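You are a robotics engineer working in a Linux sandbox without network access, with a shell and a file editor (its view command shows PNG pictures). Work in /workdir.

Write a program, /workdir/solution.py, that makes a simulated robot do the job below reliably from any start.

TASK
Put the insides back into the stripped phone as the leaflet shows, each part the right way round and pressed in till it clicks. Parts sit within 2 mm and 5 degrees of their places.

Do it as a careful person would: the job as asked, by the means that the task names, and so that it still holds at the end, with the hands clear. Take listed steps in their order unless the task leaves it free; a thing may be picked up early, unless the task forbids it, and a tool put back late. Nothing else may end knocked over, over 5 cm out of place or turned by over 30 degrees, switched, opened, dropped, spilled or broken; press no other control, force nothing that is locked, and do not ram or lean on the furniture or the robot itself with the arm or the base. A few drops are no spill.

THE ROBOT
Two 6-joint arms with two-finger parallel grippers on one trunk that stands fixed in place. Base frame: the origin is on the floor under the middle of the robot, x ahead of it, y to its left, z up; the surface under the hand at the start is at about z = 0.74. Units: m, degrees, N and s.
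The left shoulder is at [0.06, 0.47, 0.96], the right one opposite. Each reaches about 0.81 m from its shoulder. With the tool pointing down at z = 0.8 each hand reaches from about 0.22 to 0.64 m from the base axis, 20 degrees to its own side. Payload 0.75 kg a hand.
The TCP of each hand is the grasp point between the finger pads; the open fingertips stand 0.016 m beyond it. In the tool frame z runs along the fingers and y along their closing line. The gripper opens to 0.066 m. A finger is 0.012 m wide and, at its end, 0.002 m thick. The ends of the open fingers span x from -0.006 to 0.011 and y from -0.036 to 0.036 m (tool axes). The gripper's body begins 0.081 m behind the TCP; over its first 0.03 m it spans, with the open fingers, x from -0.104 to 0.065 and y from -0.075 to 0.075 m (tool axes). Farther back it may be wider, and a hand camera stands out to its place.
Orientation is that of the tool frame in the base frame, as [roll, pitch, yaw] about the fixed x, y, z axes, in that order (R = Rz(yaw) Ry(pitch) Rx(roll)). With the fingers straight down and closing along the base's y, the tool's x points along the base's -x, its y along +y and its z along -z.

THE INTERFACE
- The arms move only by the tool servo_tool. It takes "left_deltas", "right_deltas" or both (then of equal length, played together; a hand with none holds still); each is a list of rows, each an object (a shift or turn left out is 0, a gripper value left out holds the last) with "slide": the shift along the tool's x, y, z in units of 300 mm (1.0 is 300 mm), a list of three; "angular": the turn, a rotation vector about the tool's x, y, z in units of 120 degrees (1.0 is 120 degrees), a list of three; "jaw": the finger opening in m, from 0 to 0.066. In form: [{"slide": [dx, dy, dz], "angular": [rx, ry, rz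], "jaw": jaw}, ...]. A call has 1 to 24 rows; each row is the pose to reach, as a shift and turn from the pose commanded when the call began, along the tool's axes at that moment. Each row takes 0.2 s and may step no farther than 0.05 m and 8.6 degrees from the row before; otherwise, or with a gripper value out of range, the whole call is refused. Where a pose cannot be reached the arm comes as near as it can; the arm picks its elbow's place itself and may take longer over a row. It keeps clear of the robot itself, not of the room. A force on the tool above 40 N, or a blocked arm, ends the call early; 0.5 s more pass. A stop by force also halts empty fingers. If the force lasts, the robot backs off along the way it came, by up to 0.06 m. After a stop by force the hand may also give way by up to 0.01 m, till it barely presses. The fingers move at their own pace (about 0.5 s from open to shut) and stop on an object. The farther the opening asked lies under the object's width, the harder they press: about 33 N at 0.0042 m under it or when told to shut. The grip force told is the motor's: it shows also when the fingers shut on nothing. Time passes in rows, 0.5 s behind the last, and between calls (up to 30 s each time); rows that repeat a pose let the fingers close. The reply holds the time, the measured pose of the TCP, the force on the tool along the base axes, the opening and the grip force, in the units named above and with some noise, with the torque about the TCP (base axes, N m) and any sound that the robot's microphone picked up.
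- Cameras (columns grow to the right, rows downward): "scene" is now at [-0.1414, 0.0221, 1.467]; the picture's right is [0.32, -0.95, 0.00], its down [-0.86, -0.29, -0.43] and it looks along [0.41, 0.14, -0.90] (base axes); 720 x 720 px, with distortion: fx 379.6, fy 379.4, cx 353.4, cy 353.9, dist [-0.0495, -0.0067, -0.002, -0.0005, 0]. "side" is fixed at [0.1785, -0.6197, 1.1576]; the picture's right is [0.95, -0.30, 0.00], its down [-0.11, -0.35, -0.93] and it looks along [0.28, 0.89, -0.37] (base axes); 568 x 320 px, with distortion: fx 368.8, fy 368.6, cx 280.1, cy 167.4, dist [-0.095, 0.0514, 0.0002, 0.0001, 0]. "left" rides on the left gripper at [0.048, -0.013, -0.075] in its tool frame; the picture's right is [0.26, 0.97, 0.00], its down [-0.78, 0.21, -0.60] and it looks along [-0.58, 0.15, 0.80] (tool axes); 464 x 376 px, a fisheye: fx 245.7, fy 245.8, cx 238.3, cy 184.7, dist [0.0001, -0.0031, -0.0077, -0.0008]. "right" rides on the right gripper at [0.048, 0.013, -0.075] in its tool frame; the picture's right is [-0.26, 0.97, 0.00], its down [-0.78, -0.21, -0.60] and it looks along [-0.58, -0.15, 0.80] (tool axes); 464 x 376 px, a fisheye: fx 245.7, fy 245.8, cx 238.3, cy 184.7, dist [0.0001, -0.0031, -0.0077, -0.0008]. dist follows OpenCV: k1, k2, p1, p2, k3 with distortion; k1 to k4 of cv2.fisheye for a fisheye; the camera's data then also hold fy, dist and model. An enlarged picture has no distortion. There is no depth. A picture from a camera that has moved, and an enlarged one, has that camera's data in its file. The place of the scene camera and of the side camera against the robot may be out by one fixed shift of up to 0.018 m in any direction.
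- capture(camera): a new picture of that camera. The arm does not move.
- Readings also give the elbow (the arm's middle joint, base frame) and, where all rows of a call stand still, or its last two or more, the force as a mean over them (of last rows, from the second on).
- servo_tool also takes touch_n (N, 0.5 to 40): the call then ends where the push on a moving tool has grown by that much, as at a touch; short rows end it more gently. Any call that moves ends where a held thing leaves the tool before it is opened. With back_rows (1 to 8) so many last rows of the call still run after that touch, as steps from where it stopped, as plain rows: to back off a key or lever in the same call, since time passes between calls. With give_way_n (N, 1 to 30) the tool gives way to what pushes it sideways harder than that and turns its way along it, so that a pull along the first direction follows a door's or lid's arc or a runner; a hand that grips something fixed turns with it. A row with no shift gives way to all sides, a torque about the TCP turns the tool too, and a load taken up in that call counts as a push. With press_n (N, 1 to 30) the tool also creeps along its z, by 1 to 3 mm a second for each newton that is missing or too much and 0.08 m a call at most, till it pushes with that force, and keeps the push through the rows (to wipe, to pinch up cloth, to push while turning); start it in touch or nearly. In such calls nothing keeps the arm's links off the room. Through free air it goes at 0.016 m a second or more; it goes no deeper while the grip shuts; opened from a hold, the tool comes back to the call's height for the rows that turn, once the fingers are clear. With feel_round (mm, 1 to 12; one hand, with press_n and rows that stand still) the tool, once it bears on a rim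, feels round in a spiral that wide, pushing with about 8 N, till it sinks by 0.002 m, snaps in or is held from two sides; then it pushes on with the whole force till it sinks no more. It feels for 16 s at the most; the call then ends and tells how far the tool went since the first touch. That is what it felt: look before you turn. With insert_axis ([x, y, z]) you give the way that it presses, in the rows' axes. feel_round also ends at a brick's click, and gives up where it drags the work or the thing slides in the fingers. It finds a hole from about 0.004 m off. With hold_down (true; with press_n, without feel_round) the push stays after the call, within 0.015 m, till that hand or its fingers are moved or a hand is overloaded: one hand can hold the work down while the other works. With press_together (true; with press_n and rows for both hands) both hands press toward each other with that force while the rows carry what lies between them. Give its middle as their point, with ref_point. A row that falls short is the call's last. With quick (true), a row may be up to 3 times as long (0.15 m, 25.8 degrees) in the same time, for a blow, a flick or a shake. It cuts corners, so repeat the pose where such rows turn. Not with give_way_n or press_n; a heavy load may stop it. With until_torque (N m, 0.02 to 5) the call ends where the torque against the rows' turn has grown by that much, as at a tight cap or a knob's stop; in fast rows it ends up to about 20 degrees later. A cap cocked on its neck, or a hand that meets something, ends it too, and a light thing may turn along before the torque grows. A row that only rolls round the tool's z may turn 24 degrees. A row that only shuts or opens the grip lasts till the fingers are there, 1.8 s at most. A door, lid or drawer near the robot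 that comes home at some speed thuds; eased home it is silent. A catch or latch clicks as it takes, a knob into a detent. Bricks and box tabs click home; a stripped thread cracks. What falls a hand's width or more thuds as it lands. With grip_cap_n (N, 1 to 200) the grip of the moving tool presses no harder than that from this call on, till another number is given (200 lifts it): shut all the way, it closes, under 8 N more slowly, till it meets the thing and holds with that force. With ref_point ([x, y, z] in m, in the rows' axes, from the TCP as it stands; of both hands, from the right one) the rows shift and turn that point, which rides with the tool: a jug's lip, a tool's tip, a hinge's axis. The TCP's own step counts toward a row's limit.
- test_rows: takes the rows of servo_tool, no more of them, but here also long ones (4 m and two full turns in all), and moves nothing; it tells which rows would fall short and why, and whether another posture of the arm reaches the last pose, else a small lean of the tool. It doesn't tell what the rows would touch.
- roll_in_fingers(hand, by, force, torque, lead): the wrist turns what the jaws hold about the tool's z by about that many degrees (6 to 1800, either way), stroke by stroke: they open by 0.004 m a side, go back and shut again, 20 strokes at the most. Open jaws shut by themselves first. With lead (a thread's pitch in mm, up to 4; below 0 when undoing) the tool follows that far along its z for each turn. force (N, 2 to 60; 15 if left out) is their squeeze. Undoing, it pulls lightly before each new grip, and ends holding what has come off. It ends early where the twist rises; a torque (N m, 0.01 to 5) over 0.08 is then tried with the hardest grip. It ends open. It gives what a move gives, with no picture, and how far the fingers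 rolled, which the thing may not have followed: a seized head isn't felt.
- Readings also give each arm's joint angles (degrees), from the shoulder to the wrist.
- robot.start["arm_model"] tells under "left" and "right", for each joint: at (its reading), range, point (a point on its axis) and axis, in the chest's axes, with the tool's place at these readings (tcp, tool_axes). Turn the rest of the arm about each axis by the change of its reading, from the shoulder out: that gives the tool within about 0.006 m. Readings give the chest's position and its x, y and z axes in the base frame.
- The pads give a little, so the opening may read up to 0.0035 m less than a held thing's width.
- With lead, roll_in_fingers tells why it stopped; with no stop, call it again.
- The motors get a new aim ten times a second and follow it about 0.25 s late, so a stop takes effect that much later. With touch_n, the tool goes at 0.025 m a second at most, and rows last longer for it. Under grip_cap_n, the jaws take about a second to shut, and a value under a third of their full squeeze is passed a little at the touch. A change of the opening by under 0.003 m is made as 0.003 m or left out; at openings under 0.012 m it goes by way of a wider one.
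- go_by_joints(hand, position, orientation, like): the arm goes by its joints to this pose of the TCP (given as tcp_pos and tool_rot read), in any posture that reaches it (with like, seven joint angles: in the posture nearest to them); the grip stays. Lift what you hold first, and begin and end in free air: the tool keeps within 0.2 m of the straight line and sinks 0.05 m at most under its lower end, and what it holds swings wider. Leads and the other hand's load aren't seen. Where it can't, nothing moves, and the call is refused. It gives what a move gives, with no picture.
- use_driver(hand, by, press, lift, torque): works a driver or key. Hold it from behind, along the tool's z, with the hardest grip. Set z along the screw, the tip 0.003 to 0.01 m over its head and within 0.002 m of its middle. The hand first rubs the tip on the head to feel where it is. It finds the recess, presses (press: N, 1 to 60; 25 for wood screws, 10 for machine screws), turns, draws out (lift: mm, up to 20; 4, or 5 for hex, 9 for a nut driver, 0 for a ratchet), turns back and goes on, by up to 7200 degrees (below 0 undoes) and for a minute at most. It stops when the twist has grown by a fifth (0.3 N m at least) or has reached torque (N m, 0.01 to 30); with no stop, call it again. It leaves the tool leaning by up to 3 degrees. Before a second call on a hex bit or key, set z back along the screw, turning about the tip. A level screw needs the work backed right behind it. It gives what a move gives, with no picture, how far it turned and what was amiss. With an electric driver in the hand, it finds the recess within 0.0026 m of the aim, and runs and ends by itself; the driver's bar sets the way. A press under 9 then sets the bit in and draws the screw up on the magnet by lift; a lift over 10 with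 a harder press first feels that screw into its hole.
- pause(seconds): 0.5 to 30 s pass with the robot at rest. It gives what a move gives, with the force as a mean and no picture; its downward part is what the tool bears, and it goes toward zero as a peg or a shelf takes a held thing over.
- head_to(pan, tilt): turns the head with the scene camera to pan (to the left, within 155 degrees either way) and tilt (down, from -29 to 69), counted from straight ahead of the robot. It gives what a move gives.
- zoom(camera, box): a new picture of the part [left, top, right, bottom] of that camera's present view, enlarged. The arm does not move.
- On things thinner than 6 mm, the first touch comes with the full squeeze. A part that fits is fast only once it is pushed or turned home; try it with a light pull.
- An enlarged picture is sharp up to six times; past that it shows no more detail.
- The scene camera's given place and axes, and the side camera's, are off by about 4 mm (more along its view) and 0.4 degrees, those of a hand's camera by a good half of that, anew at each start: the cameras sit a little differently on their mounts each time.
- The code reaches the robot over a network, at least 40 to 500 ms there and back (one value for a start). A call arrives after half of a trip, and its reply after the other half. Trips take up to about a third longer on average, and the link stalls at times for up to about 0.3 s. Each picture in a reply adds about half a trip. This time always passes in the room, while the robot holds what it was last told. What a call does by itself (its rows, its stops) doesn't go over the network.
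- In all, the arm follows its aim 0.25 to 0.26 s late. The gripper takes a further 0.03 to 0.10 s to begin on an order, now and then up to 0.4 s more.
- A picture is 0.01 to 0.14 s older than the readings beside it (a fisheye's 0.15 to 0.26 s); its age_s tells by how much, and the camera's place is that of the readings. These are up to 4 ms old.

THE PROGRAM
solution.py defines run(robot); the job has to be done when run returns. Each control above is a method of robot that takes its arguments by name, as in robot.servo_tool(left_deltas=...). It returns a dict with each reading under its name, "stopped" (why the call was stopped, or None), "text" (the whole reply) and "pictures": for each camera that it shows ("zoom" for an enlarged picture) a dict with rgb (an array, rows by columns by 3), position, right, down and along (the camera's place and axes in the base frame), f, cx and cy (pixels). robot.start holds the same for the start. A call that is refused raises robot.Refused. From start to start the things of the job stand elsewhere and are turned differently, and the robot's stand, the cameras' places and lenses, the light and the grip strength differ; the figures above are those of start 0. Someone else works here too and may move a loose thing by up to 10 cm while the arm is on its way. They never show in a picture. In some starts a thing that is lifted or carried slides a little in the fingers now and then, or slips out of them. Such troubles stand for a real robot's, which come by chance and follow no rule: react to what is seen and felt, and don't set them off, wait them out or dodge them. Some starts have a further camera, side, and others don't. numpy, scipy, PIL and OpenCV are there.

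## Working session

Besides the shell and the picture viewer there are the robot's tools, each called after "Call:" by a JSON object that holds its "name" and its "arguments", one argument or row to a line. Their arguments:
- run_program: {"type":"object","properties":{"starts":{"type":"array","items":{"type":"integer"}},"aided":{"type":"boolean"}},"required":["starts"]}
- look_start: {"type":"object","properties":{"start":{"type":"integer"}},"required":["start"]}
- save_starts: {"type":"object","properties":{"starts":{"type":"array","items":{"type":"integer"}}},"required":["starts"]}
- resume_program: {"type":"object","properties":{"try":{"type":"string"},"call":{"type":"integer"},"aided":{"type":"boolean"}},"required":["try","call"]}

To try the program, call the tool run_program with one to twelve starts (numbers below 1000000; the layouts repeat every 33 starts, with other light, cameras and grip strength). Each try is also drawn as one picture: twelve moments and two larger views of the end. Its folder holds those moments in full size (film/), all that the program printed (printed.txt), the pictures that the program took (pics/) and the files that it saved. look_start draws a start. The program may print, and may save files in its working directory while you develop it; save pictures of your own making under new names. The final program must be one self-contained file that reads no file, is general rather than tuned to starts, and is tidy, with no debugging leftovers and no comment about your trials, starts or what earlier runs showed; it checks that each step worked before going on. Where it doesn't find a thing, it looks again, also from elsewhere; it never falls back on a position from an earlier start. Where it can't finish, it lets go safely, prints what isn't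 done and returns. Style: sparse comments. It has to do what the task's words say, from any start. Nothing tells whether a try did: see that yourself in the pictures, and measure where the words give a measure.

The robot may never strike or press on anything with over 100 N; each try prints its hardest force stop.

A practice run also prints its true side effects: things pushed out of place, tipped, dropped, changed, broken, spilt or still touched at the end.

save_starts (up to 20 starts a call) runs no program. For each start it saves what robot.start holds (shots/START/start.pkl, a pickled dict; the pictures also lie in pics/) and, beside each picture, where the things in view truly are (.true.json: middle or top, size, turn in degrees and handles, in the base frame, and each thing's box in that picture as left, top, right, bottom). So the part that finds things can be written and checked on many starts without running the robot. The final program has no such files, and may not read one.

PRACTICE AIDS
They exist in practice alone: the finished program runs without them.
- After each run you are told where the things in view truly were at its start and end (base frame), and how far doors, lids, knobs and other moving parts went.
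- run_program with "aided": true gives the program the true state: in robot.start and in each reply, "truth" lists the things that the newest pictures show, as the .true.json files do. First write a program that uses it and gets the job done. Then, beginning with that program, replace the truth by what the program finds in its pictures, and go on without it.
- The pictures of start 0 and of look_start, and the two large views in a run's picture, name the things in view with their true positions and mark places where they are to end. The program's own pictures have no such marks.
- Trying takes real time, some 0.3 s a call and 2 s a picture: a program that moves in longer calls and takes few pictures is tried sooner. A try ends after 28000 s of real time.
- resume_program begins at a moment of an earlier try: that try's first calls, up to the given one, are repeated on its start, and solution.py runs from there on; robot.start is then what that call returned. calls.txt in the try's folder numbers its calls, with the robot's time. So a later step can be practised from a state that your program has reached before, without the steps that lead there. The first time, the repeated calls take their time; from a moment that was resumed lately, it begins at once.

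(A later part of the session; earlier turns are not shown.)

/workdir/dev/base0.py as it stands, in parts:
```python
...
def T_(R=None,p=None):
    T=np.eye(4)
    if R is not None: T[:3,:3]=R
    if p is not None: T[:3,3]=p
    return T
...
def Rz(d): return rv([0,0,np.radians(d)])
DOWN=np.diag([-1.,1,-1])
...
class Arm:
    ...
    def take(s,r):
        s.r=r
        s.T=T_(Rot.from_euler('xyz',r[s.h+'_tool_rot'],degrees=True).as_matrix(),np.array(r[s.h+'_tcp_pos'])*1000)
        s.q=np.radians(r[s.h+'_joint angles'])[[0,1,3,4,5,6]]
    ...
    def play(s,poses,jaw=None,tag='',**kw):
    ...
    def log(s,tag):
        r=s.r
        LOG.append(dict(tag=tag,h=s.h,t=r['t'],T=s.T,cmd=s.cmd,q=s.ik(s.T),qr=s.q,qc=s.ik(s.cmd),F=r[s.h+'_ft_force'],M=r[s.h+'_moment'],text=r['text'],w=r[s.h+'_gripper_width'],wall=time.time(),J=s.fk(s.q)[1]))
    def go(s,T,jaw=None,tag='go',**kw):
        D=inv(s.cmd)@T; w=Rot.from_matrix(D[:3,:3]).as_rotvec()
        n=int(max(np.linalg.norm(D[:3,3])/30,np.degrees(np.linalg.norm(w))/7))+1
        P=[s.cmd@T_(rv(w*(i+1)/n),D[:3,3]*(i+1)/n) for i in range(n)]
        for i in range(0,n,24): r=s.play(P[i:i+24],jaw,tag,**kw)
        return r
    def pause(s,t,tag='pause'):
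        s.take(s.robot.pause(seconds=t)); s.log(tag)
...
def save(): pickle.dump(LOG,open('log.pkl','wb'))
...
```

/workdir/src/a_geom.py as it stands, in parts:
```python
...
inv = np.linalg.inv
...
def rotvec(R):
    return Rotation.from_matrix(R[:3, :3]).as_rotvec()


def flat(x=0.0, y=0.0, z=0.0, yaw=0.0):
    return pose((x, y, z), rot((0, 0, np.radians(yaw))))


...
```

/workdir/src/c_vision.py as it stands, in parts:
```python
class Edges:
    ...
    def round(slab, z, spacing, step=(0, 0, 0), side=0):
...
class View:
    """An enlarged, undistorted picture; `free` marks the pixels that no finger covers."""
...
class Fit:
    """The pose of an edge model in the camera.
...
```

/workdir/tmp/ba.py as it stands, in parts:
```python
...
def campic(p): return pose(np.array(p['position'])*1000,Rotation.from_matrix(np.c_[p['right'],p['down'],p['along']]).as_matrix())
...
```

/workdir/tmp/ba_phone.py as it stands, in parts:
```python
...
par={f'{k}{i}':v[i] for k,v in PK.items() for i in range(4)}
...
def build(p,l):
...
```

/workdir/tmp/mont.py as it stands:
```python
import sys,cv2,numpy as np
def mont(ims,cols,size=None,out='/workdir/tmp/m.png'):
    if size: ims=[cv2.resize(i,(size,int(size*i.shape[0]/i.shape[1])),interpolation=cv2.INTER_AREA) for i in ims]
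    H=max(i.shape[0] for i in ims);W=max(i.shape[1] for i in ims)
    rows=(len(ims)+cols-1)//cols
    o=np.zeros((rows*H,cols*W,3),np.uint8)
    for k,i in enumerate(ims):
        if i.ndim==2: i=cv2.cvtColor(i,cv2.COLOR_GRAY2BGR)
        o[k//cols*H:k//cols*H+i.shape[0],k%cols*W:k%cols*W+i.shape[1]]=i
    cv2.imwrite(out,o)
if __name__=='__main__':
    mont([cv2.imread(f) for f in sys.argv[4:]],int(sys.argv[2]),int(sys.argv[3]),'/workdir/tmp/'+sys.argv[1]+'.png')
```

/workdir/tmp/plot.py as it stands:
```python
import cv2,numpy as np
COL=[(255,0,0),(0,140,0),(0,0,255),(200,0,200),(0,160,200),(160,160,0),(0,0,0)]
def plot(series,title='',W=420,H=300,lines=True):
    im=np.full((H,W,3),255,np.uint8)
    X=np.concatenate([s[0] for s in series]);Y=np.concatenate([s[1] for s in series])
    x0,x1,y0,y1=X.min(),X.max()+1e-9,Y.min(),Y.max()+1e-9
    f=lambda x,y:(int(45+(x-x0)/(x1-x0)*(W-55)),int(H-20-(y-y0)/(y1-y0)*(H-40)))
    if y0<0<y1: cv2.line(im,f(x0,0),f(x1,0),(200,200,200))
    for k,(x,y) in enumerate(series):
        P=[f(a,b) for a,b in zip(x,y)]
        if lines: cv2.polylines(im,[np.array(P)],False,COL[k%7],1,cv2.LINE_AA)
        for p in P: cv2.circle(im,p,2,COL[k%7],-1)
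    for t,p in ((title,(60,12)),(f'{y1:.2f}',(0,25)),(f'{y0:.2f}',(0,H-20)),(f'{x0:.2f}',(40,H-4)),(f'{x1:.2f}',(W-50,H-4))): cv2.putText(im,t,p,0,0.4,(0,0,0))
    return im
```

```bash
cd /workdir/tmp; cat > a5.py <<'E'
from ba import *
from plot import plot
src=open('ba_phone.py').read();exec(src[src.index('PK='):src.index('G=[]')])
L=pickle.load(open('/workdir/runs/010_start0/log.pkl','rb'))
ims=[];U=np.array([[.745,-.667,0],[.667,.745,0],[0,0,1]])
for tag in ('tiny','small','z2','roll','rolls','plain','touch','give','quick'):
    S=[l for l in L if l['tag']==tag];x=np.arange(len(S));D=np.array([l['T'][:3,3]-S[0]['T'][:3,3] for l in S])@U.T
    ims.append(plot([(x,D[:,j]) for j in range(3)],tag+' rad,tan,z',H=220))
for k,v in dict(main=(-65,24.5),wide=(-49,24.5),zoom=(-34.5,24.5),ear=(-68.5,1),front=(-68.5,-22),mb=(-45,-9.5),bat=(9.5,0),motor=(53,19),ls=(53,-15),cb=(67,0)).items(): par[k+'0'],par[k+'1']=v;par[k+'2']-=.1;par[k+'3']-=.1
par.update(zr=4.8,iw=147.85,ih=68.9,zb=5,by=44.2,bh=11.4,hh=111.6)
E=build(par,par)[0];S=[l for l in L if l['tag']=='pic'];D=None;R=[];M=[]
for l in S:
    V=[View(l['pic'])];C=campic(l['pic']);W=flat(440,130,760,-86);T0=inv(C)@W
    if D is None: D=inv(T0)@max((Fit(V,E[::3],T0@flat(*np.random.randn(3)*4),5,(20,20,20,4,4,4)) for _ in range(40)),key=lambda f:f.share).T
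    f=Fit(V,E,T0@D,2.5,(20,20,20,4,4,4));D=inv(T0)@f.T
    true=W@inv(f.T)@inv(C)@l['T'];R.append(np.r_[U@(true-l['T'])[:3,3],np.degrees(rotvec(true@inv(l['T'])))]);M.append(U@l['T'][:3,3])
R=np.array(R);M=np.array(M);x=np.arange(len(R));print(R[0])
ims+=[plot([(x,(R-R[0])[:,j]) for j in range(3)],'true-read',H=220),plot([(x,(R-R[0])[:,j]) for j in range(3,6)],'true-read rot',H=220),plot([(x,(M-M[0])[:,j]) for j in range(3)],'read',H=220)]
mont(ims,3)
E
python3 a5.py
```

```text
[ 0.95 -3.07 -0.44 -1.66 -1.32  1.9 ]
```

View /workdir/tmp/m.png

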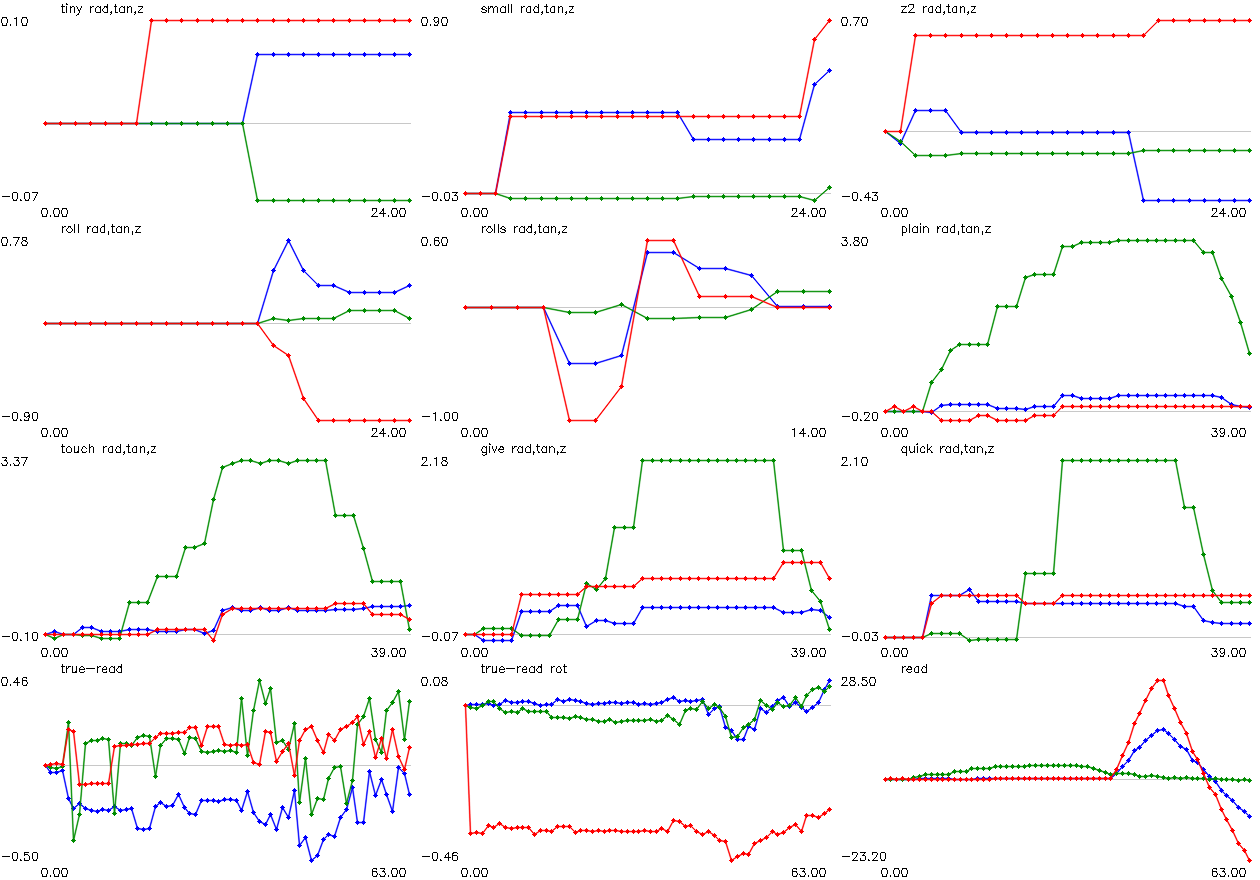

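```bash
cd /workdir
cat > dev/e6.py <<'E'
def run(robot):
    L,R=Arm(robot,'left'),Arm(robot,'right')
    L.log('start');R.log('start')
    R.go(T_(DOWN,[330,-350,1000]))
    c=np.array([60+594*.745,470-594*.667,830])
    P=lambda *d,yaw=0:T_(Rz(yaw)@DOWN,c+d)
    L.go(P(0,0,0));L.go(P(0,0,12));c=c+[0,0,12];L.pause(1)
    for st in (0.01,0.04,0.08,0.15,0.3,1,3):
        for k in range(10): L.play([P(0,0,st*((j+1)%2)) for j in range(8)],tag=f's{st}')
    def gj(T,tag):
        r=robot.go_by_joints(hand='left',position=list(T[:3,3]/1000),orientation=list(Rot.from_matrix(T[:3,:3]).as_euler('xyz',degrees=True)),like=L.r['left_joint angles'])
        L.cmd=T;L.take(r);L.log(tag)
    for k in range(20): gj(P(0,0,.5*(k%2)),'gj')
    for k in list(range(1,21))+list(range(19,-1,-1)): gj(P(k*.25,k*.25,0),'gjramp')
    for k in list(range(1,21))+list(range(19,-1,-1)):
        a=L.cmd[0,3]-c[0];L.play([P(x,x,0) for x in np.linspace(a,k*.25,11)[1:]],tag='slowramp')
    save()
E
cat dev/base0.py dev/e6.py > solution.py
```

```text
(no output)
```

Call:
{"name": "run_program", "arguments": {
  "starts": [0],
  "aided": true
}}

```text
start 0: the program ran to its end; ended at 309 s after 174 calls; force stops 0; side effects: none; picture: runs/011_start0/film.png
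truly, at the start (base frame, m): main board middle [0.423, 0.318, 0.755], turned -85.0 degrees; charging board middle [0.404, -0.053, 0.755], turned -86.0 degrees; earpiece middle [0.415, 0.403, 0.755], turned -85.0 degrees; front camera middle [0.418, 0.368, 0.756], turned -85.0 degrees; main camera middle [0.344, 0.302, 0.757], turned -85.0 degrees; wide camera middle [0.336, 0.391, 0.756], turned -85.0 degrees; zoom camera middle [0.34, 0.346, 0.756], turned 5.0 degrees; loudspeaker middle [0.324, -0.061, 0.755], turned -86.0 degrees; vibration motor middle [0.327, -0.106, 0.755], turned 4.0 degrees; phone battery middle [0.409, -0.127, 0.755], turned -86.0 degrees; board shield middle [0.502, 0.325, 0.754], turned -85.0 degrees; speaker cover middle [0.33, -0.15, 0.754], turned -86.0 degrees; charging coil middle [0.496, 0.395, 0.754], turned -85.0 degrees; stripped phone frame middle [0.44, 0.13, 0.764], turned -86.0 degrees; short parts rest middle [0.372, -0.103, 0.747], turned -86.0 degrees; long parts rest middle [0.419, 0.354, 0.747], turned -85.0 degrees
truly, at the end (base frame, m): main board middle [0.423, 0.318, 0.755], turned -85.0 degrees; charging board middle [0.404, -0.053, 0.755], turned -86.0 degrees; earpiece middle [0.415, 0.403, 0.755], turned -85.0 degrees; front camera middle [0.418, 0.368, 0.756], turned -85.0 degrees; main camera middle [0.344, 0.302, 0.757], turned -85.0 degrees; wide camera middle [0.336, 0.391, 0.756], turned -85.0 degrees; zoom camera middle [0.34, 0.346, 0.756], turned 5.0 degrees; loudspeaker middle [0.324, -0.061, 0.755], turned -86.0 degrees; vibration motor middle [0.327, -0.106, 0.755], turned 4.0 degrees; phone battery middle [0.409, -0.127, 0.755], turned -86.0 degrees; board shield middle [0.502, 0.325,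 0.754], turned -85.0 degrees; speaker cover middle [0.33, -0.15, 0.754], turned -86.0 degrees; charging coil middle [0.496, 0.395, 0.754], turned -85.0 degrees; stripped phone frame middle [0.44, 0.13, 0.764], turned -86.0 degrees; leaflet middle [0.7, 0.099, 0.871], turned -89.0 degrees; short parts rest middle [0.372, -0.103, 0.747], turned -86.0 degrees
```

```bash
cd /workdir/tmp; cat > a6.py <<'E'
from ba import *
from plot import plot
L=pickle.load(open(sys.argv[1]+'/log.pkl','rb'))
ims=[];U=np.array([[.745,-.667,0],[.667,.745,0],[0,0,1]])
for tag in dict.fromkeys(l['tag'] for l in L):
    S=[l for l in L if l['tag']==tag]
    if len(S)<6: continue
    x=np.arange(len(S));D=np.array([l['T'][:3,3]-S[0]['T'][:3,3] for l in S])@U.T
    ims.append(plot([(x,D[:,j]) for j in range(3)],tag+' rad,tan,z',W=330,H=190))
    print(tag,round((S[-1]['t']-S[0]['t'])/(len(S)-1),2),round((S[-1]['wall']-S[0]['wall'])/(len(S)-1),2),np.degrees(np.mean([l['qr']-l['qc'] for l in S],0)))
mont(ims,4)
E
python3 a6.py ../runs/011_start0
```

```text
s0.01 2.17 0.93 [-0.14  1.74 -1.6   0.07  1.32 -0.19]
s0.04 2.17 0.92 [-0.14  1.74 -1.6   0.07  1.32 -0.19]
s0.08 2.18 0.9 [-0.14  1.79 -1.92  0.07  1.47 -0.19]
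s0.15 2.18 0.92 [-0.14  1.78 -1.98  0.07  1.5  -0.19]
s0.3 2.17 0.93 [-0.14  1.71 -1.66  0.07  1.36 -0.09]
s1 2.17 0.89 [-0.06  1.74 -1.75  0.07  1.43 -0.09]
s3 2.17 0.94 [-0.04  1.61 -1.24  0.07  1.23 -0.09]
gj 0.76 0.34 [-0.04  1.24  0.96  0.07 -0.43 -0.09]
gjramp 0.76 0.35 [ 0.06  1.14  1.49  0.07 -0.71  0.01]
slowramp 2.56 0.99 [ 0.05  1.09  1.71  0.07 -0.87 -0.  ]
```

View /workdir/tmp/m.png

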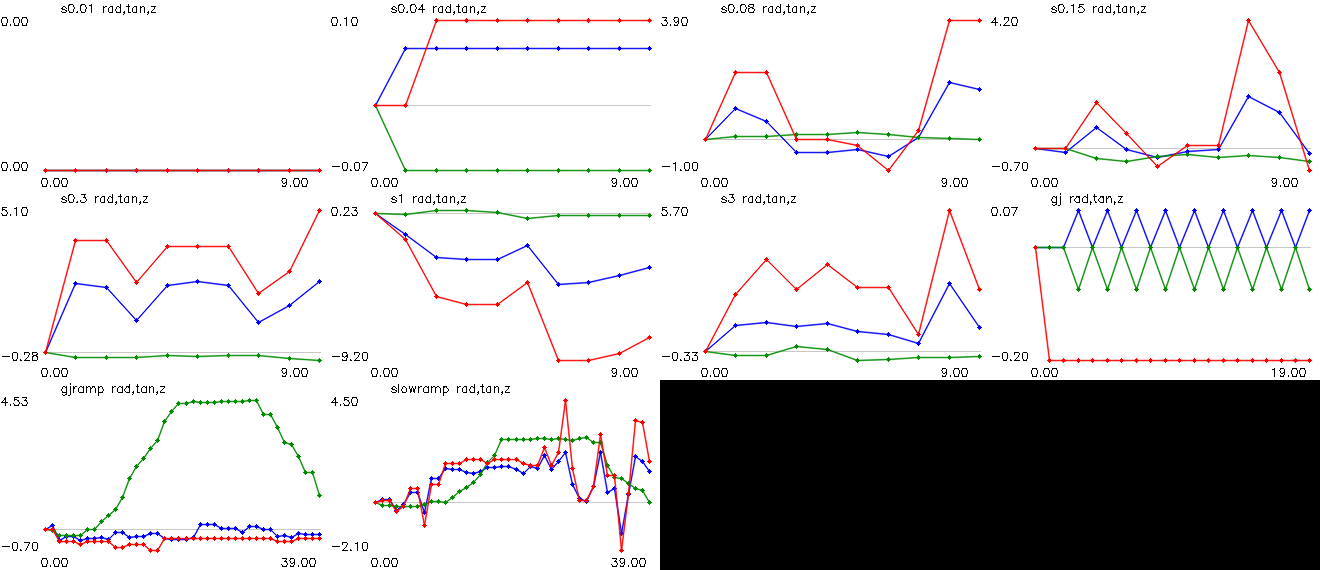

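```bash
cd /workdir && ls -R src dev tmp | head -80 && ls runs
```

```text
dev:
base0.py
e1.py
e2.py
e3.py
e4.py
e5.py
e6.py

src:
a_geom.py
b_models.py
c_vision.py

tmp:
a1.py
a2.py
a3.py
a5.py
a6.py
ba.py
ba_fing.py
ba_fing2.py
ba_parts.py
ba_phone.py
lay.py
m.png
m2.png
mont.py
plot.py
reach.py
003_start28
004_start0
005_start0
006_start0
007_start0
008_start0
009_start0
010_start0
011_start0
```

```bash
cd /workdir && cat src/a_geom.py src/b_models.py src/c_vision.py
```

```text
"""Refits the thirteen parts of a stripped phone in the leaflet's order.

Lengths are in mm and poses are 4 x 4 matrices.  The arms' readings are too coarse for the pockets,
so every grasp and every placing is aimed by fitting edge models to enlarged hand-camera pictures.
"""
import cv2
import numpy as np
from scipy.spatial.transform import Rotation

inv = np.linalg.inv
norm = np.linalg.norm


def pose(p=(0, 0, 0), R=None):
    T = np.eye(4)
    T[:3, 3] = p
    if R is not None:
        T[:3, :3] = R
    return T


def rot(v):
    return cv2.Rodrigues(np.array(v, float))[0]


def rotvec(R):
    return Rotation.from_matrix(R[:3, :3]).as_rotvec()


def flat(x=0.0, y=0.0, z=0.0, yaw=0.0):
    return pose((x, y, z), rot((0, 0, np.radians(yaw))))


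def yaw_of(T):
    return np.degrees(np.arctan2(T[1, 0] - T[0, 1], T[0, 0] + T[1, 1]))


def tilt_of(T):
    return np.degrees(np.arccos(np.clip(T[2, 2], -1, 1)))


def apply(T, P):
    return np.asarray(P, float) @ T[:3, :3].T + T[:3, 3]


def twist(T):
    return np.r_[T[:3, 3], rotvec(T)]


def untwist(d):
    return pose(d[:3], rot(d[3:]))


def wrap(angle):
    return (angle + 180) % 360 - 180


def corners(w, h, z=0.0):
    return np.array([(a * w / 2, b * h / 2, z) for a, b in ((-1, -1), (1, -1), (1, 1), (-1, 1))])


ORANGE, GOLD, BLACK, GLASS = (230, 125, 40), (200, 160, 50), (45, 42, 45), (55, 55, 110)
STEEL, GREY, WHITE = (175, 170, 180), (130, 128, 132), (205, 198, 198)


def plug(y, w, h, z):
    return [(0, y, w, h, 0, z, z, ORANGE), (0, y, 0.61 * w, 0.63 * h, 0, z + 0.2, z + 0.25, GOLD)]


def grille(y, w, count, z):
    return [(0, y + 1.81 * i, w, 0.92, 0, z, z + 0.1, GREY) for i in range(count)]


def camera_module(w, h, top, colour, lens):
    return [(0, 0, w, h, 1, 0.35, top - 1, colour), (0, 2, lens, lens, lens, top - 0.8, top, BLACK),
            (0, 2, 0.575 * lens, 0.575 * lens, lens, top + 0.2, top + 0.2, GLASS)
            ] + plug(2 - h / 2, 0.69 * w, 3.2, top - 0.8)


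# Each part is a stack of slabs (x, y, width, length, corner radius, foot, top, colour), its body first.
SHAPES = {
    "main board": [(0, 0, 34, 46, 1, 0.3, 2.0, (40, 110, 65)), (-4, -12, 18, 11, 0.3, 3.4, 3.5, STEEL),
                   (3, 8, 14, 14, 0.3, 2.1, 3.35, BLACK), (12.5, -12, 3, 11, 0, 3.5, 3.5, GOLD),
                   (-11, 17, 7, 3, 0, 3.5, 3.5, GOLD)],
    "charging board": [(0, 0, 11, 54, 1, 0.3, 2.0, (45, 80, 150)), (0, -17, 5, 5, 0.3, 2.1, 3.3, BLACK),
                       (1.5, 0, 8, 9, 0.3, 3.1, 3.45, STEEL), (-2, 18, 3, 9, 0, 3.45, 3.45, GOLD)],
    "earpiece": [(0, 0, 9, 22, 1, 0.3, 4.35, BLACK)] + plug(8.15, 6.25, 4.4, 4.55) + grille(-8.1, 5.35, 6, 4.55),
    "front camera": camera_module(9, 16, 5, (170, 50, 40), 7.1),
    "main camera": camera_module(15, 18, 7, (150, 145, 155), 11.1),
    "wide camera": camera_module(13, 18, 6.5, (170, 135, 40), 10.25),
    "zoom camera": camera_module(12, 18, 6.5, WHITE, 9.5),
    "loudspeaker": [(0, 0, 13, 34, 1, 0.3, 3.35, BLACK)] + plug(14.15, 9.1, 4.4, 3.55) + grille(-14.1, 7.8, 10, 3.55),
    "vibration motor": [(0, 0, 13, 24, 1, 0.3, 3.35, WHITE)] + plug(-9.15, 9, 4.3, 3.55),
    "battery": [(0, 0, 67.8, 57.8, 2, 0.8, 3.7, BLACK), (-28, 0, 10, 56, 1, 4.25, 4.3, (230, 190, 40))],
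    "board shield": [(0, 0, 32, 44, 1.5, 0.3, 1.4, STEEL), (-7, -10, 12, 18, 1, 1.6, 1.6, BLACK)],
    "speaker cover": [(0, 0, 25, 56, 2, 0.3, 1.35, GREY), (6, -17, 8, 14, 1, 1.6, 1.6, GOLD)],
    "charging coil": [(0, 0, 46, 46, 5, 0.2, 1.0, BLACK), (0, 0, 40.85, 40.85, 41, 1.15, 1.15, ORANGE),
                      (0, 0, 20.9, 20.9, 21, 1.2, 1.2, BLACK), (-19, -17, 6, 8, 0, 1.15, 1.15, ORANGE)],
}
class Edges:
    """Points along a model's edges, with the colour step expected from inside to outside.

    `side` is 1 where a point shows only if the wall over it faces the camera, -1 where it shows only
    if the wall under it faces away, and 0 where it always shows.
    """

    def __init__(self, point, along, out, step, side):
        self.point, self.along, self.out, self.step, self.side = point, along, out, step, side

    def fields(self):
        return self.point, self.along, self.out, self.step, self.side

    def __len__(self):
        return len(self.point)

    def __getitem__(self, keep):
        return Edges(*(a[keep] for a in self.fields()))

    def moved(self, T):
        R = T[:3, :3]
        return Edges(apply(T, self.point), self.along @ R.T, self.out @ R.T, self.step, self.side)

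    @staticmethod
    def join(many):
        return Edges(*(np.concatenate(a) for a in zip(*(e.fields() for e in many))))

    @staticmethod
    def round(slab, z, spacing, step=(0, 0, 0), side=0):
        x, y, w, h, r = slab[:5]
        if r >= w / 2:
            n = max(12, int(np.pi * round(w) / spacing))
            a = np.arange(n) * 2 * np.pi / n
            out = np.c_[np.cos(a), np.sin(a), 0 * a]
            point = out * w / 2
        else:
            point, out = [], []
            for nx, ny in ((1, 0), (0, 1), (-1, 0), (0, -1)):
                length = (h if nx else w) - 2 * max(r, 0.3)
                n = max(2, int(round(length) / spacing))
                for t in ((np.arange(n) + 0.5) / n - 0.5) * length:
                    point.append((nx * w / 2 - ny * t, ny * h / 2 + nx * t, 0))
                    out.append((nx, ny, 0))
            point, out = np.array(point), np.array(out, float)
        return Edges(point + (x, y, z), np.cross((0, 0, 1), out), out,
                     np.tile(np.array(step, float), (len(out), 1)), np.full(len(out), side))


def hidden_by(box, T, points, eye):
    """Which points the box (low corner, high corner) at pose T hides from the eye."""
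    back = inv(T)
    p = apply(back, points)
    d = apply(back, eye) - p
    d[np.abs(d) < 1e-9] = 1e-9
    a, b = (np.array(box[0]) - p) / d, (np.array(box[1]) - p) / d
    near, far = np.minimum(a, b).max(1), np.maximum(a, b).min(1)
    return (near < far) & (far > 0)


class View:
    """An enlarged, undistorted picture; `free` marks the pixels that no finger covers."""

    def __init__(self, picture):
        self.rgb = np.asarray(picture["rgb"])
        self.f, self.centre = picture["f"], np.array([picture["cx"], picture["cy"]])
        self.image = cv2.GaussianBlur(self.rgb.astype(np.float32), (0, 0), 0.7)
        self.free = np.ones(self.rgb.shape[:2], np.uint8)

    def pixels(self, P):
        return self.f * P[..., :2] / np.maximum(P[..., 2:], 1.0) + self.centre

    def cover(self, P, margin):
        hull = cv2.convexHull(np.clip(self.pixels(P), -2e4, 2e4).round().astype(np.int32))
        cv2.fillConvexPoly(self.free, hull, 0)
        cv2.polylines(self.free, [hull], True, 0, 2 * int(margin) + 1)

    def shows(self, uv):
        rows, cols = self.free.shape
        u, v = uv.round().astype(int).T
        inside = (u > 3) & (v > 3) & (u < cols - 4) & (v < rows - 4)
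        return inside & (self.free[np.clip(v, 0, rows - 1), np.clip(u, 0, cols - 1)] > 0)


class Scan:
    """The picture's colour steps across each visible edge point, within `reach` mm of it."""

    def __init__(self, view, edges, T, reach):
        P = apply(T, edges.point)
        keep = view.shows(view.pixels(P)) & (P[:, 2] > 10)
        keep &= edges.side * ((edges.out @ T[:3, :3].T) * P).sum(1) <= 0
        self.view, self.index, self.edges = view, np.flatnonzero(keep), edges[keep]
        if not len(self.index):
            return
        e = self.edges.moved(T)
        self.uv = view.pixels(e.point)
        t = view.pixels(e.point + 0.1 * e.along) - self.uv
        t /= norm(t, axis=1, keepdims=True) + 1e-12
        n = t[:, ::-1] * (1, -1)
        self.normal = n * np.sign(((view.pixels(e.point + 0.1 * e.out) - self.uv) * n).sum(1))[:, None]
        self.scale = view.f / np.median(e.point[:, 2])
        self.half = int(reach * self.scale) + 3
        across = np.arange(-self.half - 1, self.half + 2)
        grid = self.uv[:, None] + self.normal[:, None] * across[None, :, None]
        colour = sum(cv2.remap(view.image, (grid + k * t[:, None]).astype(np.float32), None, cv2.INTER_CUBIC,
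                               borderMode=cv2.BORDER_REPLICATE) for k in (-1.6, 0, 1.6)) / 3
        slope = (colour[:, 2:] - colour[:, :-2]) / 2
        size = norm(slope, axis=2)
        agrees = (slope * e.step[:, None]).sum(2) >= 0.1 * size * norm(e.step, axis=1)[:, None]
        agrees &= view.shows(grid[:, 1:-1].reshape(-1, 2)).reshape(size.shape)
        a, b, c = size[:, :-2], size[:, 1:-1], size[:, 2:]
        peak = np.where((b > a) & (b >= c) & agrees[:, 1:-1] & (b > 1.5), b, 0)
        best = np.argsort(-peak, axis=1)[:, :6]
        offset = across[2:-2] + np.clip(0.5 * (a - c) / np.minimum(a - 2 * b + c, -1e-6), -0.5, 0.5)
        self.offset = np.take_along_axis(offset, best, 1)
        strength = np.take_along_axis(peak, best, 1)
        self.strength = strength ** 2 / (strength ** 2 + 25) * (strength / (strength[:, :1] + 1e-6)) ** 0.5

    def shift(self, T):
        """How far each point has moved across its edge (px) at pose T, and the Jacobian of that."""
        P = apply(T, self.edges.point)
        g = np.c_[self.normal, -(self.normal * P[:, :2]).sum(1) / P[:, 2]] * (self.view.f / P[:, 2:]) @ T[:3, :3]
        return ((self.view.pixels(P) - self.uv) * self.normal).sum(1), np.c_[g, np.cross(self.edges.point, g)]

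    def nearest(self, shift, sigma):
        gap = self.offset - shift[:, None]
        weight = self.strength * np.exp(-0.5 * (gap / max(sigma * self.scale, 0.8)) ** 2)
        k = weight.argmax(1)[:, None]
        return np.take_along_axis(gap, k, 1)[:, 0], np.take_along_axis(weight, k, 1)[:, 0]


class Fit:
    """The pose of an edge model in the camera.

    `slack` says how far (mm, degrees) it may be expected to lie from `prior` along its own axes.
    """

    def __init__(self, views, edges, T, reach, slack, prior=None):
        prior = T if prior is None else prior
        hold = np.diag(np.r_[slack[:3], np.radians(slack[3:])] ** -2.0)
        self.T, self.share, self.count, self.info = T, 0.0, 0, hold
        self.found, self.seen = np.zeros(len(edges), bool), np.zeros(len(edges), bool)
        while True:
            scans = [s for s in (Scan(v, edges, T, reach) for v in views) if len(s.index)]
            if not scans:
                return
            last = reach <= 0.5
            for sigma in np.geomspace(reach / 2, 0.07 if last else reach / 7, 6):
                info, pull = hold.copy(), hold @ twist(inv(T) @ prior)
                for scan in scans:
                    shift, J = scan.shift(T)
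                    gap, weight = scan.nearest(shift, sigma)
                    weight /= (0.7 + 0.08 * scan.scale) ** 2 + 4 * ((sigma - 0.07) * scan.scale) ** 2
                    info += J.T @ (J * weight[:, None])
                    pull += J.T @ (gap * weight)
                T = T @ untwist(np.linalg.solve(info, pull))
            if last:
                break
            reach = max(reach / 2.5, 0.5)
        for scan in scans:
            self.seen[scan.index] = True
            self.found[scan.index] |= scan.nearest(scan.shift(T)[0], 0.12)[1] > 0.2
        self.T, self.info, self.count = T, info, int(self.found.sum())
        self.share = self.count / self.seen.sum()
```

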